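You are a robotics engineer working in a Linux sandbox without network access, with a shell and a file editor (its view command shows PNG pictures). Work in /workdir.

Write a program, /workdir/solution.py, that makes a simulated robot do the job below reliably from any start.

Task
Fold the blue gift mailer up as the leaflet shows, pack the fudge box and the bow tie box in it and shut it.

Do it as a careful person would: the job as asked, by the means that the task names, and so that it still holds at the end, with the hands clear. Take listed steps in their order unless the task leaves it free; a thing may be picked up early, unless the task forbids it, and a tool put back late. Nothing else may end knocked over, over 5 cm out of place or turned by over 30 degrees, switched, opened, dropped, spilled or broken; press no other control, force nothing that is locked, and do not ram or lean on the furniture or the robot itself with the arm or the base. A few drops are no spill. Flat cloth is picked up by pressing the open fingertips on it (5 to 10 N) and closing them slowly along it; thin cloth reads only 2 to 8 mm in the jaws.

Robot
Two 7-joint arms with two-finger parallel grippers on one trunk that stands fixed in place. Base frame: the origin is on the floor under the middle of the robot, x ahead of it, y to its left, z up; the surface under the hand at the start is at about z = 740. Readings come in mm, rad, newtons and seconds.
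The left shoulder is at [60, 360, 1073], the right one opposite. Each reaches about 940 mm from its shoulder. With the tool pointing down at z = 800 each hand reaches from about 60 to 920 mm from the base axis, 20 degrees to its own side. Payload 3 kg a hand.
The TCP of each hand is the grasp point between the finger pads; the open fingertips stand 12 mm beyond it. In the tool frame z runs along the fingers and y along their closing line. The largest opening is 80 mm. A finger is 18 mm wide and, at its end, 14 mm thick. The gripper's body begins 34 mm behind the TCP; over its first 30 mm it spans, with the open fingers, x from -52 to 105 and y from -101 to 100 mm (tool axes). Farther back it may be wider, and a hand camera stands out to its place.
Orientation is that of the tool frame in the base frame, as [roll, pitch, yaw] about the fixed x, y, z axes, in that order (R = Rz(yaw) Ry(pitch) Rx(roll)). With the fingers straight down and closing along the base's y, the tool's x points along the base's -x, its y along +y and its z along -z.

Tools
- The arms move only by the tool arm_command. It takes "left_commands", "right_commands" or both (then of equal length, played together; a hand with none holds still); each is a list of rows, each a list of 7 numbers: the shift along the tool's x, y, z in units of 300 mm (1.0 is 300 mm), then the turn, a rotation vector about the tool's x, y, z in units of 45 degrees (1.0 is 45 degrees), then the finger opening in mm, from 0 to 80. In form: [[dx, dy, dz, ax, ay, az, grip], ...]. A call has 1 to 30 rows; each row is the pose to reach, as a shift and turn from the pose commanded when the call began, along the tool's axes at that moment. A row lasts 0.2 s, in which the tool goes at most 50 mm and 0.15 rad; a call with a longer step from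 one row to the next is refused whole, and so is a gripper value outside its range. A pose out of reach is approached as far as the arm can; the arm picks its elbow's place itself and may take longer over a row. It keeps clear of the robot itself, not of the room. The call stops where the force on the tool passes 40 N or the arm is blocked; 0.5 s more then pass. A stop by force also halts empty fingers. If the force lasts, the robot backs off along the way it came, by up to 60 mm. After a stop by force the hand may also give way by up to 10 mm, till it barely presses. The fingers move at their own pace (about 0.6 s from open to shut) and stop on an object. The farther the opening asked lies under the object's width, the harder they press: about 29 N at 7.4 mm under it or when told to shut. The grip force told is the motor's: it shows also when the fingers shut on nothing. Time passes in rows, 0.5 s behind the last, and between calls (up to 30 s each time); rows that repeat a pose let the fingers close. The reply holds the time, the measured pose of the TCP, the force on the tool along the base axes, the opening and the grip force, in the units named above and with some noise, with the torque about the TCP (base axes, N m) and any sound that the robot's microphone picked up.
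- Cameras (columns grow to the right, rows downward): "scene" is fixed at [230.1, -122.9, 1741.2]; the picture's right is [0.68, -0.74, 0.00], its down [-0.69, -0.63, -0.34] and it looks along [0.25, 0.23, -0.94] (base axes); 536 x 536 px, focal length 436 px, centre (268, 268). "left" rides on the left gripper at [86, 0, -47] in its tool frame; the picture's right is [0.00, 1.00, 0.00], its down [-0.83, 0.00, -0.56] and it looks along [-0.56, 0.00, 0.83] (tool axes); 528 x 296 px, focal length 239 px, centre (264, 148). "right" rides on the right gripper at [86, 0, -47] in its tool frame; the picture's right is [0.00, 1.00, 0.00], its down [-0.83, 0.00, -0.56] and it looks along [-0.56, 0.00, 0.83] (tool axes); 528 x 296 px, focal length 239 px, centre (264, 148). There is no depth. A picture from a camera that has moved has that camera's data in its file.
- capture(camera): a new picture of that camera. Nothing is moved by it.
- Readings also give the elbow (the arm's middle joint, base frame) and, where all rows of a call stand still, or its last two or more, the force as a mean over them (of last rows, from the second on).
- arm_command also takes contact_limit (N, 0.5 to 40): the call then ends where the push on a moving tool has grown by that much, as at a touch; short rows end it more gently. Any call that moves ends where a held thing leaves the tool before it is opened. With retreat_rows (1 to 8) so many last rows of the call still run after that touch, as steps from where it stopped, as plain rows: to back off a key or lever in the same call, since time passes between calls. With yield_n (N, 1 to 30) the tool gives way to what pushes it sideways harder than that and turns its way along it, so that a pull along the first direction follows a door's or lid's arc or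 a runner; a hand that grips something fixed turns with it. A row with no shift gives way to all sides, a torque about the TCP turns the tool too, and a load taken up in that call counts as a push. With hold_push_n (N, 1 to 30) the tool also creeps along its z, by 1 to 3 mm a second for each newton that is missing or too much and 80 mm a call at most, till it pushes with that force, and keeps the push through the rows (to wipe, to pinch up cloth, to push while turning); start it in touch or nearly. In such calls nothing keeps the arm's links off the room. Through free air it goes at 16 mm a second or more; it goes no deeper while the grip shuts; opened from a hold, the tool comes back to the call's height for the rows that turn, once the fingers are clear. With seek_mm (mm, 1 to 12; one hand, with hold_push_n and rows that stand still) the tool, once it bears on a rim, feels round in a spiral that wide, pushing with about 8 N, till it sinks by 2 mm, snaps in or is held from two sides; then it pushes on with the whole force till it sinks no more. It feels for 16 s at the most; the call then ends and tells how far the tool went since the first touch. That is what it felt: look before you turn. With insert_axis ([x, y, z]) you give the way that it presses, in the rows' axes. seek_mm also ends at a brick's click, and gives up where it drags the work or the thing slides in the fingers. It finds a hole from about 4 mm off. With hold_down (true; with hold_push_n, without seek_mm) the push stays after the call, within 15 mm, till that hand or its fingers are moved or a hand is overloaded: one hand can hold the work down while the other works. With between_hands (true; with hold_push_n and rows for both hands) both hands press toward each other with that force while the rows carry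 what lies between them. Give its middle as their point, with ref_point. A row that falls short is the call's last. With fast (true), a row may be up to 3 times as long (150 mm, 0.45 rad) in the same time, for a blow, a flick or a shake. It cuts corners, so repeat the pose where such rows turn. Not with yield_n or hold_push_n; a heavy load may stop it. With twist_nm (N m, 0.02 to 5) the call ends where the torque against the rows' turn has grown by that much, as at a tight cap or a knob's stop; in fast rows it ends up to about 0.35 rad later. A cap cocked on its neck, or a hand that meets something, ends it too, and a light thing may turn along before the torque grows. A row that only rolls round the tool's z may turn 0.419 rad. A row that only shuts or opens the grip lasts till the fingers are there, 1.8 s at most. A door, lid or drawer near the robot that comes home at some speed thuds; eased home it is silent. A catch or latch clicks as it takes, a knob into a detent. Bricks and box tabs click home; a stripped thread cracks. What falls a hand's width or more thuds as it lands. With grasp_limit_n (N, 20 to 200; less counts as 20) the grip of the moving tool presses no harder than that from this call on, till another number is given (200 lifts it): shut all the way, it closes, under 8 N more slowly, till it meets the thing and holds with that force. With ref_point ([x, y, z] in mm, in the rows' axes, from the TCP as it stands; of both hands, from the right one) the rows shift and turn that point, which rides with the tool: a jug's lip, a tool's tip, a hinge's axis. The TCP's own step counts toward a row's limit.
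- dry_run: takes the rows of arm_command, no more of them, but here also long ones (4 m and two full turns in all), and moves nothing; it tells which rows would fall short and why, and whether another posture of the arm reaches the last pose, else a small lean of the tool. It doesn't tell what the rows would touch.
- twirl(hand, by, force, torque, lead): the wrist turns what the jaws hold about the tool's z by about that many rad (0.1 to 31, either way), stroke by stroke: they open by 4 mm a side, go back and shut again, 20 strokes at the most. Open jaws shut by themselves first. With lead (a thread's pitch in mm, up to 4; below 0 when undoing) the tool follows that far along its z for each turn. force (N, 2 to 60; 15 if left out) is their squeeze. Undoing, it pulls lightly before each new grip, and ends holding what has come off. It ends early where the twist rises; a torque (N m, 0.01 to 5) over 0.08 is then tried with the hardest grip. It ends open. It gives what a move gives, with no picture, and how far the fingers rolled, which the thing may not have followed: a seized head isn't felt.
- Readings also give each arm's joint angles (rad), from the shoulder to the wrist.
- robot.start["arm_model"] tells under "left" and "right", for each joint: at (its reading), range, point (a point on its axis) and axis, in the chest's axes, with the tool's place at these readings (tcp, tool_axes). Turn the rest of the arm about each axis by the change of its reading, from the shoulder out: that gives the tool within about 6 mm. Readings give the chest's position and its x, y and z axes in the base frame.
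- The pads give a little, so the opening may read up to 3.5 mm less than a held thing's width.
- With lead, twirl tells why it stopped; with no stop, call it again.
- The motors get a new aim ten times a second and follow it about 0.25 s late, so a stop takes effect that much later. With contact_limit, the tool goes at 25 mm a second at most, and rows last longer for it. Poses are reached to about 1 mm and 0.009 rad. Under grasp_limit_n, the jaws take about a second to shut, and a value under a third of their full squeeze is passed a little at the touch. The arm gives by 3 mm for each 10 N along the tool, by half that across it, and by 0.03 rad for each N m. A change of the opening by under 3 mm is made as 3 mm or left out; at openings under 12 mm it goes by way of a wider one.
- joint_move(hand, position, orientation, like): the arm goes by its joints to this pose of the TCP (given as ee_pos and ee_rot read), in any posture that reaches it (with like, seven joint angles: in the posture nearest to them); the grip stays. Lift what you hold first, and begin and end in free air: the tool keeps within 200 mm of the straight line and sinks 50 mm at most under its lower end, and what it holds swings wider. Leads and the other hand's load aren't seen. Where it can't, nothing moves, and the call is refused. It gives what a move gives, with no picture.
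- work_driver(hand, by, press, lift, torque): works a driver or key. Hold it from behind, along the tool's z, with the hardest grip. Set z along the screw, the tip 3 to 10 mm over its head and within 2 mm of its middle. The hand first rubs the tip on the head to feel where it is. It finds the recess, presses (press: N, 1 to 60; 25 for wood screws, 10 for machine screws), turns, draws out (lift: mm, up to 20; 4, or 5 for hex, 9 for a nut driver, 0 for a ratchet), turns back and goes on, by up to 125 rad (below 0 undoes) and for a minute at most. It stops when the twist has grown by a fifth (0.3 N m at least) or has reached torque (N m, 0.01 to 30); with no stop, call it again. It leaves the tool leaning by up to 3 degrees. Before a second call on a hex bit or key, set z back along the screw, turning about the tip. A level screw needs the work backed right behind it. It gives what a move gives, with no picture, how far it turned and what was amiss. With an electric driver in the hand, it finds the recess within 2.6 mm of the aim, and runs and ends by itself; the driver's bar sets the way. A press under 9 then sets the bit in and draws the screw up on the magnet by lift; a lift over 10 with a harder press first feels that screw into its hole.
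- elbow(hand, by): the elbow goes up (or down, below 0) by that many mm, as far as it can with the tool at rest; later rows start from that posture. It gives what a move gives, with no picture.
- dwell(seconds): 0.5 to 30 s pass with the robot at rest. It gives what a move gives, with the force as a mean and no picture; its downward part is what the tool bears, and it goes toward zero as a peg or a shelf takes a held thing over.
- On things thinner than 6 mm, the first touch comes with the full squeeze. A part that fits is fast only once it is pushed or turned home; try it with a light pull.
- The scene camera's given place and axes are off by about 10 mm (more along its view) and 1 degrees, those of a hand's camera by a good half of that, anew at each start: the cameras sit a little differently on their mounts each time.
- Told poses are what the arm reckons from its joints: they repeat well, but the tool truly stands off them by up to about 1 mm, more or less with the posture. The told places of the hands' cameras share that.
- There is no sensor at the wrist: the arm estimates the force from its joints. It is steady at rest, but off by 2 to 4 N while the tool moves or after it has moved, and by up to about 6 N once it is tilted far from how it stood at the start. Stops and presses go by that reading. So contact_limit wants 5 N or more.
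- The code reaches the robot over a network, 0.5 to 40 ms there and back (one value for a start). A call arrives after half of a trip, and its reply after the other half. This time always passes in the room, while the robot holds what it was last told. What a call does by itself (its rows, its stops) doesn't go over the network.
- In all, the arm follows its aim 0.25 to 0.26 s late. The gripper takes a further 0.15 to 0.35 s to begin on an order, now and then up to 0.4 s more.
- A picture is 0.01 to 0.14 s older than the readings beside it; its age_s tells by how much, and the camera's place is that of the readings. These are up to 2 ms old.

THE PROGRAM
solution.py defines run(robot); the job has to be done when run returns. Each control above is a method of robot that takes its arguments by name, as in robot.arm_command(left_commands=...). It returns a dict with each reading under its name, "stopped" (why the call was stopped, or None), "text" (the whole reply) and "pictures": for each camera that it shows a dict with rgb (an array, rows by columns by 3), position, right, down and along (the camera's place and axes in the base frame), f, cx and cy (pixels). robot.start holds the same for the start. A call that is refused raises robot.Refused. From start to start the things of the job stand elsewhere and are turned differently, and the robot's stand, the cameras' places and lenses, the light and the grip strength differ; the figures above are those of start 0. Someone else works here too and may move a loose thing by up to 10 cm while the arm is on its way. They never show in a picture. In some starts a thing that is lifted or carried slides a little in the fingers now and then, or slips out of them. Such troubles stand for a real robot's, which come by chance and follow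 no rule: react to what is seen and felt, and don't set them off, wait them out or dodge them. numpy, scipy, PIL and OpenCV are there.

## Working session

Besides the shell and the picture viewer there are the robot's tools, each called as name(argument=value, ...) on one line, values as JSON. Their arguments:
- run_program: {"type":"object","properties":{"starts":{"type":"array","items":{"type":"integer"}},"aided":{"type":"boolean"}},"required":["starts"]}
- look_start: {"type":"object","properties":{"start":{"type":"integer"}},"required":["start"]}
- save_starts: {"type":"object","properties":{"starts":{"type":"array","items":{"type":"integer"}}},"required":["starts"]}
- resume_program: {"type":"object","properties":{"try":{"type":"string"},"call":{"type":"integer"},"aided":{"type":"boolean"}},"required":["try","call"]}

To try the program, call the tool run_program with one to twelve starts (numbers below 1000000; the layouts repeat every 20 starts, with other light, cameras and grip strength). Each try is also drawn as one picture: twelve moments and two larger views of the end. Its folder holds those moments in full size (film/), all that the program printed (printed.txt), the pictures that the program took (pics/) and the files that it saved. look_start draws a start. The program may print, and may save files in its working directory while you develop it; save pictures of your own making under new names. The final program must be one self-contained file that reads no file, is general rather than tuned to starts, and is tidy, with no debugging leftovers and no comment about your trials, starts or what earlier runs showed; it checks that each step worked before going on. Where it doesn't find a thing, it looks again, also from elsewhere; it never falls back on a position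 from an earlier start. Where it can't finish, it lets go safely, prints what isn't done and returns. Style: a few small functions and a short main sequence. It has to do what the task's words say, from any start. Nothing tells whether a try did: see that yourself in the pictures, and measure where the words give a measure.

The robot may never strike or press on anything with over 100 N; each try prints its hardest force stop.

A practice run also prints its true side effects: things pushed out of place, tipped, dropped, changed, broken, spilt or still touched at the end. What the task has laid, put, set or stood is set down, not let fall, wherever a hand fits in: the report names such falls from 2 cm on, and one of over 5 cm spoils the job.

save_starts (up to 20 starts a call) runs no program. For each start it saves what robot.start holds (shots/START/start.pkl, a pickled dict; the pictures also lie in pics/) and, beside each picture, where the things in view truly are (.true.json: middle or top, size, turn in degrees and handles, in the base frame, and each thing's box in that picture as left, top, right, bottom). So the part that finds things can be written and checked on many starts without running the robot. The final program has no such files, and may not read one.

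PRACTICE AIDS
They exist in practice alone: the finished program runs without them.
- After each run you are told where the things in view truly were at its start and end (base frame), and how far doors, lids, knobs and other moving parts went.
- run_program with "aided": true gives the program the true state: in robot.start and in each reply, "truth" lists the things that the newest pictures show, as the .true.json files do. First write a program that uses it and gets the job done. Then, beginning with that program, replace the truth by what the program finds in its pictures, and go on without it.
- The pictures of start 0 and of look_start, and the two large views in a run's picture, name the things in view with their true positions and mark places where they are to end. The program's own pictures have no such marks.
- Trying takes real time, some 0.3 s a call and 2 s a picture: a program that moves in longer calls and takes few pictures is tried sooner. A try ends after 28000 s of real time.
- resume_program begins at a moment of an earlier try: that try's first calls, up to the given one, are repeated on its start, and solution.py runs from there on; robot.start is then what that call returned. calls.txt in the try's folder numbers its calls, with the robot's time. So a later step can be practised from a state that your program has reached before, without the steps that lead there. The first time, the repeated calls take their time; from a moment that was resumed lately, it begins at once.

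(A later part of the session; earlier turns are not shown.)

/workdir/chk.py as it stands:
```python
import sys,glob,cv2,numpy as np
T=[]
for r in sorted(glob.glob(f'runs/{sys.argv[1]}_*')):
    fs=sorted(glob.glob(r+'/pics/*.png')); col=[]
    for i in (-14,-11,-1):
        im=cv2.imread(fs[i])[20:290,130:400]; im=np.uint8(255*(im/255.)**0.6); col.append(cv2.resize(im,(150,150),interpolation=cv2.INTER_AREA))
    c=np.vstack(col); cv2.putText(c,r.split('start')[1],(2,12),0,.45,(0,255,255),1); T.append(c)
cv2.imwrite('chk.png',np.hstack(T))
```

run_program(starts=[110,111,112,113,114,115,116,117,118,119])

```text
start 110: the program ran to its end; ended at 1025 s after 602 calls; force stops 1, the hardest at 40 N; side effects: none; picture: runs/110_start110/film.png
truly, at the start (base frame, mm): blue gift mailer middle [468.0, 47.0, 741.0], turned -85.0 degrees; fudge box middle [472.0, -365.0, 749.0], turned -118.0 degrees; blue gift mailer inside top [472.0, 47.0, 743.0], turned -85.0 degrees; bow tie box middle [503.0, 340.0, 749.0], turned -101.0 degrees; blue gift mailer right inner wall middle [484.0, -146.0, 741.0], turned to 0.0 degrees (shut 90.0, open 0.0); blue gift mailer left back ear middle [545.0, 169.0, 741.0], turned to 0.0 degrees (shut 90.0, open 0.0); blue gift mailer right wall top middle [482.0, -112.0, 741.0], turned to 0.0 degrees (shut 90.0, open 0.0); blue gift mailer left wall top middle [455.0, 206.0, 741.0], turned to 0.0 degrees (shut 90.0, open 0.0); blue gift mailer left inner wall middle [452.0, 240.0, 741.0], turned to 0.0 degrees (shut 90.0, open 0.0); blue gift mailer left outer wall middle [458.0, 172.0, 741.0], turned to -0.0 degrees (shut 90.0, open 0.0); blue gift mailer left lid wing middle [634.0, 166.0, 741.0],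 turned to 0.0 degrees (shut 90.0, open 0.0); blue gift mailer right back ear middle [564.0, -60.0, 741.0], turned to 0.0 degrees (shut 90.0, open 0.0); blue gift mailer right outer wall middle [479.0, -78.0, 741.0], turned to -0.0 degrees (shut 90.0, open 0.0); blue gift mailer right lid wing middle [651.0, -43.0, 741.0], turned to 0.0 degrees (shut 90.0, open 0.0); blue gift mailer back wall middle [556.0, 54.0, 741.0], turned to -0.0 degrees (shut 90.0, open 0.0); blue gift mailer left front ear middle [372.0, 154.0, 741.0], turned to -0.0 degrees (shut 90.0, open 0.0)
truly, at the end (base frame, mm): blue gift mailer right wall top middle [448.0, -90.0, 805.0], turned to 88.8 degrees (shut 90.0, open 0.0); blue gift mailer left wall top middle [452.0, 91.0, 805.0], turned to 90.3 degrees (shut 90.0, open 0.0); blue gift mailer right lid wing middle [449.0, -81.0, 780.0], turned to 90.4 degrees (shut 90.0, open 0.0); blue gift mailer left lid wing middle [453.0, 83.0, 780.0], turned to 89.4 degrees (shut 90.0, open 0.0); blue gift mailer right outer wall middle [448.0, -93.0, 773.0], turned to 89.6 degrees (shut 90.0, open 0.0); blue gift mailer right inner wall middle [448.0, -86.0, 774.0], turned to 90.6 degrees (shut 90.0, open 0.0); blue gift mailer left outer wall middle [452.0, 94.0, 773.0], turned to 89.6 degrees (shut 90.0, open 0.0); blue gift mailer left inner wall middle [452.0, 87.0, 773.0], turned to 89.0 degrees (shut 90.0, open 0.0); blue gift mailer lid middle [450.0, 0.0, 803.0], turned to 90.6 degrees (shut 90.0, open 0.0); blue gift mailer tuck flap middle [396.0, 2.0, 773.0], turned to 89.0 degrees (shut 90.0, open 0.0); blue gift mailer front wall middle [393.0, 2.0, 773.0], turned to 89.2 degrees (shut 90.0, open 0.0); blue gift mailer back wall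 middle [506.0, -1.0, 773.0], turned to 91.1 degrees (shut 90.0, open 0.0)
truly, parts that move: blue gift mailer right inner wall turns from 90 (shut) to 0 (open) degrees: 0 at the start, 0 to 118.5 on the way, 90.6 at the end; blue gift mailer left back ear turns from 90 (shut) to 0 (open) degrees: 0 at the start, -4 to 139.6 on the way, 89.5 at the end; blue gift mailer right wall top turns from 90 (shut) to 0 (open) degrees: 0 at the start, -0.6 to 90 on the way, 88.8 at the end; blue gift mailer left wall top turns from 90 (shut) to 0 (open) degrees: 0 at the start, -0.4 to 98.1 on the way, 90.3 at the end; blue gift mailer left inner wall turns from 90 (shut) to 0 (open) degrees: 0 at the start, 0 to 101.5 on the way, 89 at the end; blue gift mailer left outer wall turns from 90 (shut) to 0 (open) degrees: -0 at the start, -0 to 90.4 on the way, 89.6 at the end; blue gift mailer left lid wing turns from 90 (shut) to 0 (open) degrees: 0 at the start, 0 to 151.5 on the way, 89.4 at the end; blue gift mailer right back ear turns from 90 (shut) to 0 (open) degrees: 0 at the start, -1 to 140.5 on the way, 89.5 at the end
Trouble while trying to pack the fudge box: the fingers came down on the fudge box
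The mailer is folded, packed and shut.

start 111: the program ran to its end; ended at 984 s after 576 calls; force stops 0; side effects: none; picture: runs/110_start111/film.png
truly, at the start (base frame, mm): blue gift mailer middle [427.0, -53.0, 741.0], turned -96.0 degrees; fudge box middle [455.0, -409.0, 749.0], turned 88.0 degrees; blue gift mailer inside top [431.0, -53.0, 743.0], turned -96.0 degrees; bow tie box middle [430.0, 345.0, 749.0], turned -179.0 degrees; blue gift mailer left inner wall middle [447.0, 140.0, 741.0], turned to 0.0 degrees (shut 90.0, open 0.0); blue gift mailer left wall top middle [444.0, 106.0, 741.0], turned to 0.0 degrees (shut 90.0, open 0.0); blue gift mailer left back ear middle [525.0, 53.0, 741.0], turned to 0.0 degrees (shut 90.0, open 0.0); blue gift mailer left lid wing middle [612.0, 34.0, 741.0], turned to 0.0 degrees (shut 90.0, open 0.0); blue gift mailer left outer wall middle [440.0, 71.0, 741.0], turned to -0.0 degrees (shut 90.0, open 0.0); blue gift mailer right inner wall middle [408.0, -246.0, 741.0], turned to 0.0 degrees (shut 90.0, open 0.0); blue gift mailer right wall top middle [411.0, -212.0, 741.0], turned to 0.0 degrees (shut 90.0, open 0.0); blue gift mailer right back ear middle [502.0, -176.0, 741.0], turned to 0.0 degrees (shut 90.0, open 0.0); blue gift mailer right outer wall middle [415.0, -177.0, 741.0], turned to -0.0 degrees (shut 90.0, open 0.0); blue gift mailer right lid wing middle [591.0, -175.0, 741.0], turned to 0.0 degrees (shut 90.0, open 0.0); blue gift mailer left front ear middle [353.0, 70.0, 741.0], turned to -0.0 degrees (shut 90.0, open 0.0); blue gift mailer right front ear middle [330.0, -158.0, 741.0], turned to -0.0 degrees (shut 90.0, open 0.0)
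truly, at the end (base frame, mm): blue gift mailer left wall top middle [426.0, 90.0, 804.0], turned to 90.5 degrees (shut 90.0, open 0.0); blue gift mailer right wall top middle [432.0, -91.0, 805.0], turned to 88.1 degrees (shut 90.0, open 0.0); blue gift mailer left lid wing middle [427.0, 82.0, 780.0], turned to 89.9 degrees (shut 90.0, open 0.0); blue gift mailer right lid wing middle [433.0, -82.0, 780.0], turned to 90.1 degrees (shut 90.0, open 0.0); blue gift mailer left outer wall middle [426.0, 93.0, 773.0], turned to 89.6 degrees (shut 90.0, open 0.0); blue gift mailer left inner wall middle [426.0, 86.0, 773.0], turned to 88.9 degrees (shut 90.0, open 0.0); blue gift mailer right outer wall middle [433.0, -94.0, 773.0], turned to 89.6 degrees (shut 90.0, open 0.0); blue gift mailer right inner wall middle [432.0, -87.0, 774.0], turned to 91.2 degrees (shut 90.0, open 0.0); blue gift mailer lid middle [430.0, 0.0, 803.0], turned to 90.4 degrees (shut 90.0, open 0.0); blue gift mailer tuck flap middle [375.0, -2.0, 774.0], turned to 89.3 degrees (shut 90.0, open 0.0); blue gift mailer front wall middle [372.0, -2.0, 773.0], turned to 89.2 degrees (shut 90.0, open 0.0); blue gift mailer back wall middle [485.0, 1.0, 773.0], turned to 91.1 degrees (shut 90.0, open 0.0)
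truly, parts that move: blue gift mailer left inner wall turns from 90 (shut) to 0 (open) degrees: 0 at the start, 0 to 98.3 on the way, 88.9 at the end; blue gift mailer left wall top turns from 90 (shut) to 0 (open) degrees: 0 at the start, -0.8 to 99.1 on the way, 90.5 at the end; blue gift mailer left back ear turns from 90 (shut) to 0 (open) degrees: 0 at the start, -3.9 to 139 on the way, 89.5 at the end; blue gift mailer left lid wing turns from 90 (shut) to 0 (open) degrees: 0 at the start, 0 to 153.3 on the way, 89.9 at the end; blue gift mailer left outer wall turns from 90 (shut) to 0 (open) degrees: -0 at the start, -0.1 to 90.4 on the way, 89.6 at the end; blue gift mailer right inner wall turns from 90 (shut) to 0 (open) degrees: 0 at the start, 0 to 123.4 on the way, 91.2 at the end; blue gift mailer right wall top turns from 90 (shut) to 0 (open) degrees: 0 at the start, -0.4 to 89.4 on the way, 88.1 at the end; blue gift mailer right back ear turns from 90 (shut) to 0 (open) degrees: 0 at the start, -3.9 to 138.6 on the way, 89.5 at the end
Trouble while trying to fold the left ears in: it found no way there; nothing moved
Trouble while trying to pack the fudge box: the fingers did not close on the fudge box
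The mailer is folded, packed and shut.

start 112: the program ran to its end; ended at 974 s after 565 calls; force stops 0; side effects: none; picture: runs/110_start112/film.png
truly, at the start (base frame, mm): blue gift mailer middle [453.0, 1.0, 741.0], turned -92.0 degrees; fudge box middle [481.0, -344.0, 749.0], turned 102.0 degrees; blue gift mailer inside top [457.0, 1.0, 743.0], turned -92.0 degrees; bow tie box middle [493.0, 327.0, 749.0], turned 135.0 degrees; blue gift mailer left inner wall middle [459.0, 195.0, 741.0], turned to 0.0 degrees (shut 90.0, open 0.0); blue gift mailer left wall top middle [458.0, 161.0, 741.0], turned to 0.0 degrees (shut 90.0, open 0.0); blue gift mailer left outer wall middle [457.0, 126.0, 741.0], turned to -0.0 degrees (shut 90.0, open 0.0); blue gift mailer right wall top middle [449.0, -159.0, 741.0], turned to 0.0 degrees (shut 90.0, open 0.0); blue gift mailer right inner wall middle [448.0, -193.0, 741.0], turned to 0.0 degrees (shut 90.0, open 0.0); blue gift mailer right outer wall middle [450.0, -124.0, 741.0], turned to -0.0 degrees (shut 90.0, open 0.0); blue gift mailer right back ear middle [537.0, -116.0, 741.0], turned to 0.0 degrees (shut 90.0, open 0.0); blue gift mailer left back ear middle [543.0, 113.0, 741.0], turned to 0.0 degrees (shut 90.0, open 0.0); blue gift mailer left front ear middle [370.0, 118.0, 741.0], turned to -0.0 degrees (shut 90.0, open 0.0); blue gift mailer right lid wing middle [625.0, -109.0, 741.0], turned to 0.0 degrees (shut 90.0, open 0.0); blue gift mailer right front ear middle [363.0, -112.0, 741.0], turned to -0.0 degrees (shut 90.0, open 0.0); blue gift mailer left lid wing middle [631.0, 101.0, 741.0], turned to 0.0 degrees (shut 90.0, open 0.0)
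truly, at the end (base frame, mm): blue gift mailer right wall top middle [460.0, -89.0, 805.0], turned to 88.3 degrees (shut 90.0, open 0.0); blue gift mailer left wall top middle [456.0, 92.0, 805.0], turned to 90.2 degrees (shut 90.0, open 0.0); blue gift mailer right lid wing middle [461.0, -80.0, 779.0], turned to 91.1 degrees (shut 90.0, open 0.0); blue gift mailer left lid wing middle [457.0, 83.0, 779.0], turned to 90.2 degrees (shut 90.0, open 0.0); blue gift mailer left outer wall middle [456.0, 95.0, 773.0], turned to 89.6 degrees (shut 90.0, open 0.0); blue gift mailer right outer wall middle [460.0, -92.0, 773.0], turned to 89.6 degrees (shut 90.0, open 0.0); blue gift mailer right inner wall middle [460.0, -85.0, 774.0], turned to 91.0 degrees (shut 90.0, open 0.0); blue gift mailer left inner wall middle [456.0, 88.0, 773.0], turned to 89.1 degrees (shut 90.0, open 0.0); blue gift mailer lid middle [458.0, 2.0, 802.0], turned to 91.2 degrees (shut 90.0, open 0.0); blue gift mailer front wall middle [401.0, 0.0, 773.0], turned to 89.3 degrees (shut 90.0, open 0.0); blue gift mailer tuck flap middle [404.0, 0.0, 772.0], turned to 88.4 degrees (shut 90.0, open 0.0); blue gift mailer back wall middle [514.0, 3.0, 773.0], turned to 91.1 degrees (shut 90.0, open 0.0)
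truly, parts that move: blue gift mailer left inner wall turns from 90 (shut) to 0 (open) degrees: 0 at the start, 0 to 105.3 on the way, 89.1 at the end; blue gift mailer left wall top turns from 90 (shut) to 0 (open) degrees: 0 at the start, -0.5 to 98.4 on the way, 90.2 at the end; blue gift mailer left outer wall turns from 90 (shut) to 0 (open) degrees: -0 at the start, -0 to 90.4 on the way, 89.6 at the end; blue gift mailer right wall top turns from 90 (shut) to 0 (open) degrees: 0 at the start, -0.4 to 89.6 on the way, 88.3 at the end; blue gift mailer right inner wall turns from 90 (shut) to 0 (open) degrees: 0 at the start, 0 to 118.8 on the way, 91 at the end; blue gift mailer right outer wall turns from 90 (shut) to 0 (open) degrees: -0 at the start, -0 to 93.4 on the way, 89.6 at the end; blue gift mailer right back ear turns from 90 (shut) to 0 (open) degrees: 0 at the start, -1.1 to 143.1 on the way, 89.5 at the end; blue gift mailer left back ear turns from 90 (shut) to 0 (open) degrees: 0 at the start, -3.7 to 141.7 on the way, 89.5 at the end
Trouble while trying to lay the blank straight: the fingers came down on the bow tie box
The mailer is folded, packed and shut.

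start 113: the program ran to its end; ended at 1022 s after 579 calls; force stops 0; side effects: none; picture: runs/110_start113/film.png
truly, at the start (base frame, mm): blue gift mailer middle [464.0, -21.0, 741.0], turned -126.0 degrees; fudge box middle [513.0, -327.0, 749.0], turned 113.0 degrees; blue gift mailer inside top [467.0, -23.0, 743.0], turned -126.0 degrees; bow tie box middle [484.0, 348.0, 749.0], turned -133.0 degrees; blue gift mailer right lid wing middle [543.0, -209.0, 741.0], turned to 0.0 degrees (shut 90.0, open 0.0); blue gift mailer tuck flap middle [672.0, -172.0, 741.0], turned to 0.0 degrees (shut 90.0, open 0.0); blue gift mailer left front ear middle [462.0, 123.0, 741.0], turned to -0.0 degrees (shut 90.0, open 0.0); blue gift mailer lid middle [605.0, -123.0, 741.0], turned to -0.0 degrees (shut 90.0, open 0.0); blue gift mailer right back ear middle [466.0, -165.0, 741.0], turned to 0.0 degrees (shut 90.0, open 0.0); blue gift mailer left inner wall middle [578.0, 136.0, 741.0], turned to 0.0 degrees (shut 90.0, open 0.0); blue gift mailer left wall top middle [558.0, 109.0, 741.0], turned to 0.0 degrees (shut 90.0, open 0.0); blue gift mailer left outer wall middle [538.0, 80.0, 741.0], turned to -0.0 degrees (shut 90.0, open 0.0); blue gift mailer back wall middle [535.0, -73.0, 741.0], turned to -0.0 degrees (shut 90.0, open 0.0); blue gift mailer front wall middle [393.0, 31.0, 741.0], turned to 0.0 degrees (shut 90.0, open 0.0); blue gift mailer right wall top middle [370.0, -150.0, 741.0], turned to 0.0 degrees (shut 90.0, open 0.0); blue gift mailer right outer wall middle [390.0, -122.0, 741.0], turned to -0.0 degrees (shut 90.0, open 0.0)
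truly, at the end (base frame, mm): blue gift mailer right wall top middle [453.0, -91.0, 805.0], turned to 88.0 degrees (shut 90.0, open 0.0); blue gift mailer left wall top middle [453.0, 89.0, 804.0], turned to 90.4 degrees (shut 90.0, open 0.0); blue gift mailer left lid wing middle [454.0, 80.0, 779.0], turned to 90.9 degrees (shut 90.0, open 0.0); blue gift mailer right lid wing middle [454.0, -83.0, 779.0], turned to 91.2 degrees (shut 90.0, open 0.0); blue gift mailer left outer wall middle [453.0, 92.0, 773.0], turned to 89.6 degrees (shut 90.0, open 0.0); blue gift mailer right outer wall middle [453.0, -95.0, 773.0], turned to 89.6 degrees (shut 90.0, open 0.0); blue gift mailer right inner wall middle [453.0, -88.0, 774.0], turned to 91.3 degrees (shut 90.0, open 0.0); blue gift mailer left inner wall middle [453.0, 85.0, 773.0], turned to 88.9 degrees (shut 90.0, open 0.0); blue gift mailer lid middle [453.0, -1.0, 802.0], turned to 91.0 degrees (shut 90.0, open 0.0); blue gift mailer front wall middle [396.0, -1.0, 773.0], turned to 89.2 degrees (shut 90.0, open 0.0); blue gift mailer tuck flap middle [399.0, -1.0, 772.0], turned to 88.6 degrees (shut 90.0, open 0.0); blue gift mailer back wall middle [509.0, -1.0, 773.0], turned to 91.1 degrees (shut 90.0, open 0.0)
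truly, parts that move: blue gift mailer right lid wing turns from 90 (shut) to 0 (open) degrees: 0 at the start, -3.2 to 154.9 on the way, 91.2 at the end; blue gift mailer tuck flap turns from 90 (shut) to 0 (open) degrees: 0 at the start, -0.2 to 116 on the way, 88.6 at the end; blue gift mailer left front ear turns from 90 (shut) to 0 (open) degrees: -0 at the start, -2.4 to 148.9 on the way, 89.5 at the end; blue gift mailer lid turns from 90 (shut) to 0 (open) degrees: -0 at the start, -112.7 to 91 on the way, 91 at the end; blue gift mailer right back ear turns from 90 (shut) to 0 (open) degrees: 0 at the start, -1.1 to 141.4 on the way, 89.5 at the end; blue gift mailer left inner wall turns from 90 (shut) to 0 (open) degrees: 0 at the start, 0 to 101.1 on the way, 88.9 at the end; blue gift mailer left wall top turns from 90 (shut) to 0 (open) degrees: 0 at the start, -0.3 to 99 on the way, 90.4 at the end; blue gift mailer left outer wall turns from 90 (shut) to 0 (open) degrees: -0 at the start, -0 to 90.4 on the way, 89.6 at the end
The mailer is folded, packed and shut.

start 114: the program ran to its end; ended at 956 s after 561 calls; force stops 0; side effects: none; picture: runs/110_start114/film.png
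truly, at the start (base frame, mm): blue gift mailer middle [426.0, -29.0, 741.0], turned -110.0 degrees; fudge box middle [396.0, -361.0, 749.0], turned -150.0 degrees; blue gift mailer inside top [430.0, -31.0, 743.0], turned -110.0 degrees; bow tie box middle [388.0, 252.0, 749.0], turned -155.0 degrees; blue gift mailer right lid wing middle [555.0, -188.0, 741.0], turned to 0.0 degrees (shut 90.0, open 0.0); blue gift mailer right back ear middle [469.0, -167.0, 741.0], turned to 0.0 degrees (shut 90.0, open 0.0); blue gift mailer left inner wall middle [493.0, 153.0, 741.0], turned to 0.0 degrees (shut 90.0, open 0.0); blue gift mailer left back ear middle [547.0, 49.0, 741.0], turned to 0.0 degrees (shut 90.0, open 0.0); blue gift mailer left lid wing middle [627.0, 10.0, 741.0], turned to 0.0 degrees (shut 90.0, open 0.0); blue gift mailer lid middle [590.0, -89.0, 741.0], turned to -0.0 degrees (shut 90.0, open 0.0); blue gift mailer tuck flap middle [668.0, -117.0, 741.0], turned to 0.0 degrees (shut 90.0, open 0.0); blue gift mailer left wall top middle [481.0, 121.0, 741.0], turned to 0.0 degrees (shut 90.0, open 0.0); blue gift mailer left outer wall middle [469.0, 88.0, 741.0], turned to -0.0 degrees (shut 90.0, open 0.0); blue gift mailer back wall middle [509.0, -59.0, 741.0], turned to -0.0 degrees (shut 90.0, open 0.0); blue gift mailer right wall top middle [372.0, -180.0, 741.0], turned to 0.0 degrees (shut 90.0, open 0.0); blue gift mailer right inner wall middle [360.0, -212.0, 741.0], turned to 0.0 degrees (shut 90.0, open 0.0)
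truly, at the end (base frame, mm): blue gift mailer right wall top middle [431.0, -96.0, 805.0], turned to 88.0 degrees (shut 90.0, open 0.0); blue gift mailer left wall top middle [437.0, 84.0, 805.0], turned to 90.2 degrees (shut 90.0, open 0.0); blue gift mailer right lid wing middle [431.0, -88.0, 781.0], turned to 90.4 degrees (shut 90.0, open 0.0); blue gift mailer left lid wing middle [437.0, 76.0, 781.0], turned to 90.0 degrees (shut 90.0, open 0.0); blue gift mailer right outer wall middle [431.0, -99.0, 773.0], turned to 89.6 degrees (shut 90.0, open 0.0); blue gift mailer right inner wall middle [431.0, -92.0, 774.0], turned to 91.4 degrees (shut 90.0, open 0.0); blue gift mailer left outer wall middle [437.0, 88.0, 773.0], turned to 89.6 degrees (shut 90.0, open 0.0); blue gift mailer left inner wall middle [437.0, 80.0, 774.0], turned to 89.2 degrees (shut 90.0, open 0.0); blue gift mailer lid middle [434.0, -6.0, 804.0], turned to 89.5 degrees (shut 90.0, open 0.0); blue gift mailer tuck flap middle [380.0, -4.0, 775.0], turned to 90.1 degrees (shut 90.0, open 0.0); blue gift mailer front wall middle [377.0, -4.0, 773.0], turned to 89.2 degrees (shut 90.0, open 0.0); blue gift mailer back wall middle [490.0, -8.0, 773.0], turned to 91.1 degrees (shut 90.0, open 0.0)
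truly, parts that move: blue gift mailer right lid wing turns from 90 (shut) to 0 (open) degrees: 0 at the start, -3.7 to 154.2 on the way, 90.4 at the end; blue gift mailer right back ear turns from 90 (shut) to 0 (open) degrees: 0 at the start, -1.1 to 141 on the way, 89.5 at the end; blue gift mailer left inner wall turns from 90 (shut) to 0 (open) degrees: 0 at the start, 0 to 99.8 on the way, 89.2 at the end; blue gift mailer left back ear turns from 90 (shut) to 0 (open) degrees: 0 at the start, -3.8 to 140 on the way, 89.5 at the end; blue gift mailer left lid wing turns from 90 (shut) to 0 (open) degrees: 0 at the start, 0 to 152.3 on the way, 90 at the end; blue gift mailer lid turns from 90 (shut) to 0 (open) degrees: -0 at the start, -112.6 to 89.5 on the way, 89.5 at the end; blue gift mailer tuck flap turns from 90 (shut) to 0 (open) degrees: 0 at the start, -2.1 to 116.5 on the way, 90.1 at the end; blue gift mailer left wall top turns from 90 (shut) to 0 (open) degrees: 0 at the start, -0.3 to 99.2 on the way, 90.2 at the end
The mailer is folded, packed and shut.

start 115: the program ran to its end; ended at 1004 s after 587 calls; force stops 0; side effects: none; picture: runs/110_start115/film.png
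truly, at the start (base frame, mm): blue gift mailer middle [443.0, -29.0, 741.0], turned -111.0 degrees; fudge box middle [507.0, -274.0, 749.0], turned 2.0 degrees; blue gift mailer inside top [447.0, -30.0, 743.0], turned -111.0 degrees; bow tie box middle [479.0, 362.0, 749.0], turned 79.0 degrees; blue gift mailer right back ear middle [484.0, -167.0, 741.0], turned to 0.0 degrees (shut 90.0, open 0.0); blue gift mailer right lid wing middle [570.0, -189.0, 741.0], turned to 0.0 degrees (shut 90.0, open 0.0); blue gift mailer right outer wall middle [399.0, -146.0, 741.0], turned to -0.0 degrees (shut 90.0, open 0.0); blue gift mailer right wall top middle [387.0, -179.0, 741.0], turned to 0.0 degrees (shut 90.0, open 0.0); blue gift mailer back wall middle [526.0, -60.0, 741.0], turned to -0.0 degrees (shut 90.0, open 0.0); blue gift mailer lid middle [606.0, -90.0, 741.0], turned to -0.0 degrees (shut 90.0, open 0.0); blue gift mailer right inner wall middle [375.0, -211.0, 741.0], turned to 0.0 degrees (shut 90.0, open 0.0); blue gift mailer tuck flap middle [684.0, -119.0, 741.0], turned to 0.0 degrees (shut 90.0, open 0.0); blue gift mailer right front ear middle [322.0, -106.0, 741.0], turned to -0.0 degrees (shut 90.0, open 0.0); blue gift mailer left inner wall middle [511.0, 153.0, 741.0], turned to 0.0 degrees (shut 90.0, open 0.0); blue gift mailer left lid wing middle [644.0, 8.0, 741.0], turned to 0.0 degrees (shut 90.0, open 0.0); blue gift mailer left wall top middle [499.0, 121.0, 741.0], turned to 0.0 degrees (shut 90.0, open 0.0)
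truly, at the end (base frame, mm): blue gift mailer middle [440.0, -3.0, 741.0], turned -88.0 degrees; blue gift mailer left wall top middle [437.0, 87.0, 805.0], turned to 90.4 degrees (shut 90.0, open 0.0); blue gift mailer right wall top middle [443.0, -93.0, 805.0], turned to 88.5 degrees (shut 90.0, open 0.0); blue gift mailer left lid wing middle [438.0, 79.0, 780.0], turned to 89.7 degrees (shut 90.0, open 0.0); blue gift mailer right lid wing middle [444.0, -84.0, 780.0], turned to 91.8 degrees (shut 90.0, open 0.0); blue gift mailer left outer wall middle [437.0, 90.0, 773.0], turned to 89.6 degrees (shut 90.0, open 0.0); blue gift mailer right outer wall middle [443.0, -97.0, 773.0], turned to 89.6 degrees (shut 90.0, open 0.0); blue gift mailer left inner wall middle [438.0, 83.0, 773.0], turned to 88.9 degrees (shut 90.0, open 0.0); blue gift mailer right inner wall middle [443.0, -90.0, 774.0], turned to 90.9 degrees (shut 90.0, open 0.0); blue gift mailer lid middle [441.0, -3.0, 803.0], turned to 90.4 degrees (shut 90.0, open 0.0); blue gift mailer tuck flap middle [386.0, -5.0, 773.0], turned to 89.2 degrees (shut 90.0, open 0.0); blue gift mailer front wall middle [383.0, -5.0, 773.0], turned to 89.2 degrees (shut 90.0, open 0.0); blue gift mailer back wall middle [496.0, -1.0, 773.0], turned to 91.1 degrees (shut 90.0, open 0.0)
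truly, parts that move: blue gift mailer right back ear turns from 90 (shut) to 0 (open) degrees: 0 at the start, -1.1 to 140.1 on the way, 89.5 at the end; blue gift mailer right lid wing turns from 90 (shut) to 0 (open) degrees: 0 at the start, -3.8 to 155.7 on the way, 91.8 at the end; blue gift mailer right outer wall turns from 90 (shut) to 0 (open) degrees: -0 at the start, -0 to 93.8 on the way, 89.6 at the end; blue gift mailer right wall top turns from 90 (shut) to 0 (open) degrees: 0 at the start, -0.3 to 89.8 on the way, 88.5 at the end; blue gift mailer back wall turns from 90 (shut) to 0 (open) degrees: -0 at the start, -0 to 137.2 on the way, 91.1 at the end; blue gift mailer lid turns from 90 (shut) to 0 (open) degrees: -0 at the start, -113.3 to 90.4 on the way, 90.4 at the end; blue gift mailer right inner wall turns from 90 (shut) to 0 (open) degrees: 0 at the start, 0 to 119.7 on the way, 90.9 at the end; blue gift mailer tuck flap turns from 90 (shut) to 0 (open) degrees: 0 at the start, 0 to 116.5 on the way, 89.2 at the end
Trouble while trying to pack the fudge box: the fingers did not close on the fudge box
The mailer is folded, packed and shut.

start 116: the program ran to its end; ended at 1017 s after 607 calls; force stops 0; side effects: none; picture: runs/110_start116/film.png
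truly, at the start (base frame, mm): blue gift mailer middle [539.0, 74.0, 741.0], turned -78.0 degrees; fudge box middle [486.0, -299.0, 749.0], turned 15.0 degrees; blue gift mailer inside top [543.0, 75.0, 743.0], turned -78.0 degrees; bow tie box middle [541.0, 413.0, 749.0], turned 114.0 degrees; blue gift mailer left inner wall middle [499.0, 264.0, 741.0], turned to 0.0 degrees (shut 90.0, open 0.0); blue gift mailer left wall top middle [506.0, 231.0, 741.0], turned to 0.0 degrees (shut 90.0, open 0.0); blue gift mailer left outer wall middle [513.0, 197.0, 741.0], turned to -0.0 degrees (shut 90.0, open 0.0); blue gift mailer right inner wall middle [579.0, -116.0, 741.0], turned to 0.0 degrees (shut 90.0, open 0.0); blue gift mailer left front ear middle [431.0, 169.0, 741.0], turned to -0.0 degrees (shut 90.0, open 0.0); blue gift mailer right wall top middle [572.0, -82.0, 741.0], turned to 0.0 degrees (shut 90.0, open 0.0); blue gift mailer right outer wall middle [564.0, -48.0, 741.0], turned to -0.0 degrees (shut 90.0, open 0.0); blue gift mailer left back ear middle [600.0, 205.0, 741.0], turned to 0.0 degrees (shut 90.0, open 0.0); blue gift mailer right back ear middle [647.0, -20.0, 741.0], turned to 0.0 degrees (shut 90.0, open 0.0); blue gift mailer right front ear middle [478.0, -56.0, 741.0], turned to -0.0 degrees (shut 90.0, open 0.0); blue gift mailer right lid wing middle [732.0, 7.0, 741.0], turned to 0.0 degrees (shut 90.0, open 0.0); blue gift mailer left lid wing middle [689.0, 213.0, 741.0], turned to 0.0 degrees (shut 90.0, open 0.0)
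truly, at the end (base frame, mm): blue gift mailer left wall top middle [456.0, 87.0, 805.0], turned to 89.3 degrees (shut 90.0, open 0.0); blue gift mailer right wall top middle [457.0, -94.0, 805.0], turned to 88.3 degrees (shut 90.0, open 0.0); blue gift mailer left lid wing middle [457.0, 78.0, 779.0], turned to 90.6 degrees (shut 90.0, open 0.0); blue gift mailer right lid wing middle [458.0, -85.0, 779.0], turned to 89.7 degrees (shut 90.0, open 0.0); blue gift mailer left outer wall middle [456.0, 90.0, 773.0], turned to 89.6 degrees (shut 90.0, open 0.0); blue gift mailer right outer wall middle [457.0, -97.0, 773.0], turned to 89.6 degrees (shut 90.0, open 0.0); blue gift mailer left inner wall middle [456.0, 83.0, 774.0], turned to 90.0 degrees (shut 90.0, open 0.0); blue gift mailer right inner wall middle [457.0, -90.0, 774.0], turned to 91.1 degrees (shut 90.0, open 0.0); blue gift mailer lid middle [457.0, -3.0, 803.0], turned to 90.8 degrees (shut 90.0, open 0.0); blue gift mailer front wall middle [400.0, -4.0, 773.0], turned to 89.2 degrees (shut 90.0, open 0.0); blue gift mailer tuck flap middle [403.0, -4.0, 773.0], turned to 88.9 degrees (shut 90.0, open 0.0); blue gift mailer back wall middle [512.0, -3.0, 773.0], turned to 91.2 degrees (shut 90.0, open 0.0)
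truly, parts that move: blue gift mailer left inner wall turns from 90 (shut) to 0 (open) degrees: 0 at the start, 0 to 104.5 on the way, 90 at the end; blue gift mailer left wall top turns from 90 (shut) to 0 (open) degrees: 0 at the start, -0.3 to 99.1 on the way, 89.3 at the end; blue gift mailer left outer wall turns from 90 (shut) to 0 (open) degrees: -0 at the start, -0.3 to 90.4 on the way, 89.6 at the end; blue gift mailer right inner wall turns from 90 (shut) to 0 (open) degrees: 0 at the start, 0 to 119.1 on the way, 91.1 at the end; blue gift mailer left front ear turns from 90 (shut) to 0 (open) degrees: -0 at the start, -5.4 to 147 on the way, 89.5 at the end; blue gift mailer right wall top turns from 90 (shut) to 0 (open) degrees: 0 at the start, -0.3 to 89.6 on the way, 88.3 at the end; blue gift mailer right outer wall turns from 90 (shut) to 0 (open) degrees: -0 at the start, -0 to 92.8 on the way, 89.6 at the end; blue gift mailer left back ear turns from 90 (shut) to 0 (open) degrees: 0 at the start, -3.9 to 140.7 on the way, 89.5 at the end
Trouble while trying to pack the fudge box: stopped in row 17 (right hand): the held thing left the tool; the commanded pose is now the measured one
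Trouble while trying to shut the lid: it found no way there; nothing moved
The mailer is folded, packed and shut.

start 117: the program ran to its end; ended at 961 s after 558 calls; force stops 0; side effects: none; picture: runs/110_start117/film.png
truly, at the start (base frame, mm): blue gift mailer middle [572.0, -14.0, 741.0], turned -75.0 degrees; fudge box middle [664.0, -316.0, 749.0], turned 167.0 degrees; blue gift mailer inside top [576.0, -13.0, 743.0], turned -75.0 degrees; bow tie box middle [611.0, 401.0, 749.0], turned -5.0 degrees; blue gift mailer right front ear middle [518.0, -147.0, 741.0], turned to -0.0 degrees (shut 90.0, open 0.0); blue gift mailer right wall top middle [613.0, -169.0, 741.0], turned to 0.0 degrees (shut 90.0, open 0.0); blue gift mailer right outer wall middle [604.0, -135.0, 741.0], turned to -0.0 degrees (shut 90.0, open 0.0); blue gift mailer right inner wall middle [622.0, -202.0, 741.0], turned to 0.0 degrees (shut 90.0, open 0.0); blue gift mailer front wall middle [487.0, -36.0, 741.0], turned to 0.0 degrees (shut 90.0, open 0.0); blue gift mailer right back ear middle [685.0, -103.0, 741.0], turned to 0.0 degrees (shut 90.0, open 0.0); blue gift mailer left inner wall middle [523.0, 174.0, 741.0], turned to 0.0 degrees (shut 90.0, open 0.0); blue gift mailer left wall top middle [531.0, 141.0, 741.0], turned to 0.0 degrees (shut 90.0, open 0.0); blue gift mailer left outer wall middle [540.0, 107.0, 741.0], turned to -0.0 degrees (shut 90.0, open 0.0); blue gift mailer back wall middle [657.0, 9.0, 741.0], turned to -0.0 degrees (shut 90.0, open 0.0); blue gift mailer left back ear middle [627.0, 119.0, 741.0], turned to 0.0 degrees (shut 90.0, open 0.0); blue gift mailer left front ear middle [459.0, 75.0, 741.0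], turned to -0.0 degrees (shut 90.0, open 0.0)
truly, at the end (base frame, mm): blue gift mailer right wall top middle [517.0, -147.0, 805.0], turned to 87.8 degrees (shut 90.0, open 0.0); blue gift mailer left wall top middle [552.0, 31.0, 805.0], turned to 88.0 degrees (shut 90.0, open 0.0); blue gift mailer right lid wing middle [520.0, -139.0, 779.0], turned to 89.2 degrees (shut 90.0, open 0.0); blue gift mailer right outer wall middle [517.0, -150.0, 773.0], turned to 89.6 degrees (shut 90.0, open 0.0); blue gift mailer right inner wall middle [518.0, -143.0, 774.0], turned to 91.5 degrees (shut 90.0, open 0.0); blue gift mailer left lid wing middle [551.0, 22.0, 779.0], turned to 90.5 degrees (shut 90.0, open 0.0); blue gift mailer left outer wall middle [553.0, 34.0, 773.0], turned to 89.6 degrees (shut 90.0, open 0.0); blue gift mailer left inner wall middle [552.0, 27.0, 774.0], turned to 91.3 degrees (shut 90.0, open 0.0); blue gift mailer lid middle [535.0, -58.0, 803.0], turned to 90.7 degrees (shut 90.0, open 0.0); blue gift mailer front wall middle [479.0, -47.0, 773.0], turned to 89.2 degrees (shut 90.0, open 0.0); blue gift mailer tuck flap middle [482.0, -48.0, 773.0], turned to 88.9 degrees (shut 90.0, open 0.0); blue gift mailer back wall middle [590.0, -69.0, 773.0], turned to 91.2 degrees (shut 90.0, open 0.0)
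truly, parts that move: blue gift mailer right front ear turns from 90 (shut) to 0 (open) degrees: -0 at the start, -6 to 150.4 on the way, 89.5 at the end; blue gift mailer right wall top turns from 90 (shut) to 0 (open) degrees: 0 at the start, -0.5 to 89.1 on the way, 87.8 at the end; blue gift mailer right outer wall turns from 90 (shut) to 0 (open) degrees: -0 at the start, -0 to 92.9 on the way, 89.6 at the end; blue gift mailer right inner wall turns from 90 (shut) to 0 (open) degrees: 0 at the start, 0 to 113.9 on the way, 91.5 at the end; blue gift mailer front wall turns from 90 (shut) to 0 (open) degrees: 0 at the start, 0 to 138.9 on the way, 89.2 at the end; blue gift mailer right back ear turns from 90 (shut) to 0 (open) degrees: 0 at the start, -1.1 to 140.1 on the way, 89.5 at the end; blue gift mailer left inner wall turns from 90 (shut) to 0 (open) degrees: 0 at the start, 0 to 131.7 on the way, 91.3 at the end; blue gift mailer left wall top turns from 90 (shut) to 0 (open) degrees: 0 at the start, -0.5 to 89.5 on the way, 88 at the end
The mailer is folded, packed and shut.

start 118: the program ran to its end; ended at 988 s after 588 calls; force stops 0; side effects: none; picture: runs/110_start118/film.png
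truly, at the start (base frame, mm): blue gift mailer middle [440.0, -21.0, 741.0], turned -94.0 degrees; fudge box middle [455.0, -371.0, 749.0], turned -1.0 degrees; blue gift mailer inside top [444.0, -21.0, 743.0], turned -94.0 degrees; bow tie box middle [397.0, 322.0, 749.0], turned -176.0 degrees; blue gift mailer right back ear middle [518.0, -142.0, 741.0], turned to 0.0 degrees (shut 90.0, open 0.0); blue gift mailer right lid wing middle [606.0, -138.0, 741.0], turned to 0.0 degrees (shut 90.0, open 0.0); blue gift mailer right inner wall middle [426.0, -214.0, 741.0], turned to 0.0 degrees (shut 90.0, open 0.0); blue gift mailer right wall top middle [428.0, -180.0, 741.0], turned to 0.0 degrees (shut 90.0, open 0.0); blue gift mailer right outer wall middle [431.0, -145.0, 741.0], turned to -0.0 degrees (shut 90.0, open 0.0); blue gift mailer lid middle [614.0, -33.0, 741.0], turned to -0.0 degrees (shut 90.0, open 0.0); blue gift mailer back wall middle [528.0, -27.0, 741.0], turned to -0.0 degrees (shut 90.0, open 0.0); blue gift mailer tuck flap middle [696.0, -39.0, 741.0], turned to 0.0 degrees (shut 90.0, open 0.0); blue gift mailer right front ear middle [345.0, -129.0, 741.0], turned to -0.0 degrees (shut 90.0, open 0.0); blue gift mailer left back ear middle [534.0, 88.0, 741.0], turned to 0.0 degrees (shut 90.0, open 0.0); blue gift mailer left inner wall middle [454.0, 173.0, 741.0], turned to 0.0 degrees (shut 90.0, open 0.0); blue gift mailer left wall top middle [451.0, 139.0, 741.0], turned to 0.0 degrees (shut 90.0, open 0.0)
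truly, at the end (base frame, mm): blue gift mailer right wall top middle [451.0, -87.0, 805.0], turned to 88.8 degrees (shut 90.0, open 0.0); blue gift mailer left wall top middle [448.0, 93.0, 804.0], turned to 94.9 degrees (shut 90.0, open 0.0); blue gift mailer right lid wing middle [452.0, -78.0, 779.0], turned to 91.6 degrees (shut 90.0, open 0.0); blue gift mailer left lid wing middle [449.0, 84.0, 779.0], turned to 91.3 degrees (shut 90.0, open 0.0); blue gift mailer right outer wall middle [452.0, -91.0, 773.0], turned to 89.6 degrees (shut 90.0, open 0.0); blue gift mailer left outer wall middle [448.0, 96.0, 773.0], turned to 89.6 degrees (shut 90.0, open 0.0); blue gift mailer right inner wall middle [451.0, -83.0, 774.0], turned to 90.5 degrees (shut 90.0, open 0.0); blue gift mailer left inner wall middle [448.0, 90.0, 773.0], turned to 85.4 degrees (shut 90.0, open 0.0); blue gift mailer lid middle [450.0, 3.0, 802.0], turned to 91.4 degrees (shut 90.0, open 0.0); blue gift mailer front wall middle [393.0, 2.0, 773.0], turned to 89.4 degrees (shut 90.0, open 0.0); blue gift mailer back wall middle [506.0, 4.0, 773.0], turned to 91.0 degrees (shut 90.0, open 0.0)
truly, parts that move: blue gift mailer right back ear turns from 90 (shut) to 0 (open) degrees: 0 at the start, -1.1 to 140.4 on the way, 89.5 at the end; blue gift mailer right lid wing turns from 90 (shut) to 0 (open) degrees: 0 at the start, -3.4 to 154.6 on the way, 91.6 at the end; blue gift mailer right inner wall turns from 90 (shut) to 0 (open) degrees: 0 at the start, 0 to 115.6 on the way, 90.5 at the end; blue gift mailer right wall top turns from 90 (shut) to 0 (open) degrees: 0 at the start, -0.8 to 90 on the way, 88.8 at the end; blue gift mailer right outer wall turns from 90 (shut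) to 0 (open) degrees: -0 at the start, -0 to 93.1 on the way, 89.6 at the end; blue gift mailer lid turns from 90 (shut) to 0 (open) degrees: -0 at the start, -112.4 to 91.4 on the way, 91.4 at the end; blue gift mailer back wall turns from 90 (shut) to 0 (open) degrees: -0 at the start, -0 to 137.1 on the way, 91 at the end; blue gift mailer tuck flap turns from 90 (shut) to 0 (open) degrees: 0 at the start, -0.3 to 115.5 on the way, 88.2 at the end
Trouble while trying to pack the fudge box: the fingers came down on the fudge box
The mailer is folded, packed and shut.

start 119: the program ran to its end; ended at 974 s after 565 calls; force stops 0; side effects: none; picture: runs/110_start119/film.png
truly, at the start (base frame, mm): blue gift mailer middle [457.0, 39.0, 741.0], turned -105.0 degrees; fudge box middle [448.0, -346.0, 749.0], turned 135.0 degrees; blue gift mailer inside top [461.0, 38.0, 743.0], turned -105.0 degrees; bow tie box middle [407.0, 399.0, 749.0], turned 77.0 degrees; blue gift mailer left inner wall middle [508.0, 226.0, 741.0], turned to 0.0 degrees (shut 90.0, open 0.0); blue gift mailer left wall top middle [499.0, 193.0, 741.0], turned to 0.0 degrees (shut 90.0, open 0.0); blue gift mailer left outer wall middle [490.0, 159.0, 741.0], turned to -0.0 degrees (shut 90.0, open 0.0); blue gift mailer left back ear middle [571.0, 127.0, 741.0], turned to 0.0 degrees (shut 90.0, open 0.0); blue gift mailer right lid wing middle [598.0, -109.0, 741.0], turned to 0.0 degrees (shut 90.0, open 0.0); blue gift mailer tuck flap middle [705.0, -29.0, 741.0], turned to 0.0 degrees (shut 90.0, open 0.0); blue gift mailer left lid wing middle [653.0, 94.0, 741.0], turned to 0.0 degrees (shut 90.0, open 0.0); blue gift mailer left front ear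 middle [403.0, 173.0, 741.0], turned to -0.0 degrees (shut 90.0, open 0.0); blue gift mailer lid middle [625.0, -7.0, 741.0], turned to -0.0 degrees (shut 90.0, open 0.0); blue gift mailer right back ear middle [510.0, -95.0, 741.0], turned to 0.0 degrees (shut 90.0, open 0.0); gift mailer leaflet middle [847.0, 82.0, 873.0], turned -89.0 degrees; blue gift mailer back wall middle [542.0, 16.0, 741.0], turned to -0.0 degrees (shut 90.0, open 0.0)
truly, at the end (base frame, mm): blue gift mailer right wall top middle [458.0, -93.0, 805.0], turned to 89.0 degrees (shut 90.0, open 0.0); blue gift mailer left wall top middle [460.0, 88.0, 805.0], turned to 89.2 degrees (shut 90.0, open 0.0); blue gift mailer right lid wing middle [459.0, -84.0, 779.0], turned to 91.2 degrees (shut 90.0, open 0.0); blue gift mailer left lid wing middle [461.0, 79.0, 779.0], turned to 91.3 degrees (shut 90.0, open 0.0); blue gift mailer right outer wall middle [458.0, -96.0, 773.0], turned to 89.6 degrees (shut 90.0, open 0.0); blue gift mailer left outer wall middle [460.0, 91.0, 773.0], turned to 89.6 degrees (shut 90.0, open 0.0); blue gift mailer right inner wall middle [458.0, -89.0, 774.0], turned to 90.4 degrees (shut 90.0, open 0.0); blue gift mailer left inner wall middle [460.0, 84.0, 774.0], turned to 90.1 degrees (shut 90.0, open 0.0); blue gift mailer lid middle [459.0, -3.0, 802.0], turned to 91.4 degrees (shut 90.0, open 0.0); blue gift mailer front wall middle [402.0, -2.0, 773.0], turned to 89.3 degrees (shut 90.0, open 0.0); blue gift mailer tuck flap middle [405.0, -2.0, 772.0], turned to 88.2 degrees (shut 90.0, open 0.0); blue gift mailer back wall middle [515.0, -3.0, 773.0], turned to 91.0 degrees (shut 90.0, open 0.0)
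truly, parts that move: blue gift mailer left inner wall turns from 90 (shut) to 0 (open) degrees: 0 at the start, 0 to 110.2 on the way, 90.1 at the end; blue gift mailer left wall top turns from 90 (shut) to 0 (open) degrees: 0 at the start, -0.4 to 99.1 on the way, 89.2 at the end; blue gift mailer left outer wall turns from 90 (shut) to 0 (open) degrees: -0 at the start, -0.3 to 90.4 on the way, 89.6 at the end; blue gift mailer left back ear turns from 90 (shut) to 0 (open) degrees: 0 at the start, -3.6 to 140.6 on the way, 89.5 at the end; blue gift mailer right lid wing turns from 90 (shut) to 0 (open) degrees: 0 at the start, -3.6 to 154.3 on the way, 91.2 at the end; blue gift mailer tuck flap turns from 90 (shut) to 0 (open) degrees: 0 at the start, -1 to 115 on the way, 88.2 at the end; blue gift mailer left lid wing turns from 90 (shut) to 0 (open) degrees: 0 at the start, 0 to 154 on the way, 91.3 at the end; blue gift mailer left front ear turns from 90 (shut) to 0 (open) degrees: -0 at the start, -3.8 to 148.5 on the way, 89.5 at the end
The mailer is folded, packed and shut.
```

```bash
cd /workdir; cp solution.py good_v3.py; rm -rf v3; cp -r final v3; python3 chk.py 110; cat lg.py; ls runs/110_start116 runs/110_start116/pics | head -20; grep -n "held thing\|stopped" runs/110_start116/calls.txt | head; grep -n -i "force\b.*stop\|stopped" runs/110_start110/calls.txt | head; head -c 600 runs/110_start116/calls.txt
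```

```text
"""lg.py run... : compact summary; lg.py run -v a b : calls a..b"""
import sys,glob,re
a=sys.argv[1:]
if '-v' in a:
    lo,hi=map(int,a[2:4])
    for l in open(glob.glob(f'/workdir/runs/{a[0]}*/log.txt')[0]):
        m=re.match(r'\s+(?:#|look) (\d+)',l)
        if m: n=int(m[1])
        if 'n' in dir() and lo<=n<=hi: print(re.sub(r', ',',',l.strip())[:230])
    sys.exit()
for r in a:
  for f in sorted(glob.glob(f'/workdir/runs/{r}*/log.txt')):
    T=open(f).read(); E=[list(map(float,x.split(','))) for x in re.findall(r'err \[(.*?)\]',T)]
    st=re.findall(r'STEP (\d+) .* (ok|FAILED) call (\d+)',T); U=[min(map(float,x.split(','))) for x in re.findall(r'look \d+ \[(.*?)\]',T)]
    print(f.split('/')[-2],'bench',*re.findall(r'bench (\[.*?\])',T),' '.join(f"{s}{'!' if o!='ok' else ''}:{c}" for s,o,c in st),'| err',[(min(e[i] for e in E),max(e[i] for e in E)) for i in range(3)] if E else '','misfit',max(U or [0]))
    L=T.splitlines()
    for i,l in enumerate(L):
        if l.startswith(('TROUBLE','STOPPED')): print('   ',L[i-1].strip()[:150],'\n   ',l[:150],'\n   ',L[i+1].strip()[:200] if i+1<len(L) and '#' not in L[i+1] else '')
        if 'FAILED' in l: print('   ',L[i-1].strip()[:260])
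runs/110_start116:
calls.txt
film
film.png
pics
printed.txt
solution.py

runs/110_start116/pics:
000_left.json
000_left.png
000_right.json
000_right.png
000_scene.json
000_scene.png
002_left.json
002_left.png
003_right.json
003_right.png
006_left.json
1 4.1 s arm_command
2 4.1 s capture
3 4.2 s capture
4 7.6 s arm_command
5 7.6 s capture
6 7.8 s capture
7 10.0 s arm_command
8 10.0 s capture
9 10.1 s capture
10 10.2 s capture
11 13.2 s arm_command
12 17.2 s joint_move
13 18.9 s arm_command
14 23.1 s joint_move
15 24.9 s arm_command
16 24.9 s capture
17 25.1 s capture
18 26.7 s arm_command
19 30.2 s arm_command
20 31.9 s arm_command
21 31.9 s capture
22 33.1 s arm_command
23 34.2 s arm_command
24 36.9 s arm_command
25 38.6 s arm_command
26 40.1 s arm_command
27 43.0 s arm_command
28 43.0 s capture
29 43.1 s capture
30 43.2 s capture
31 45.7 s
```

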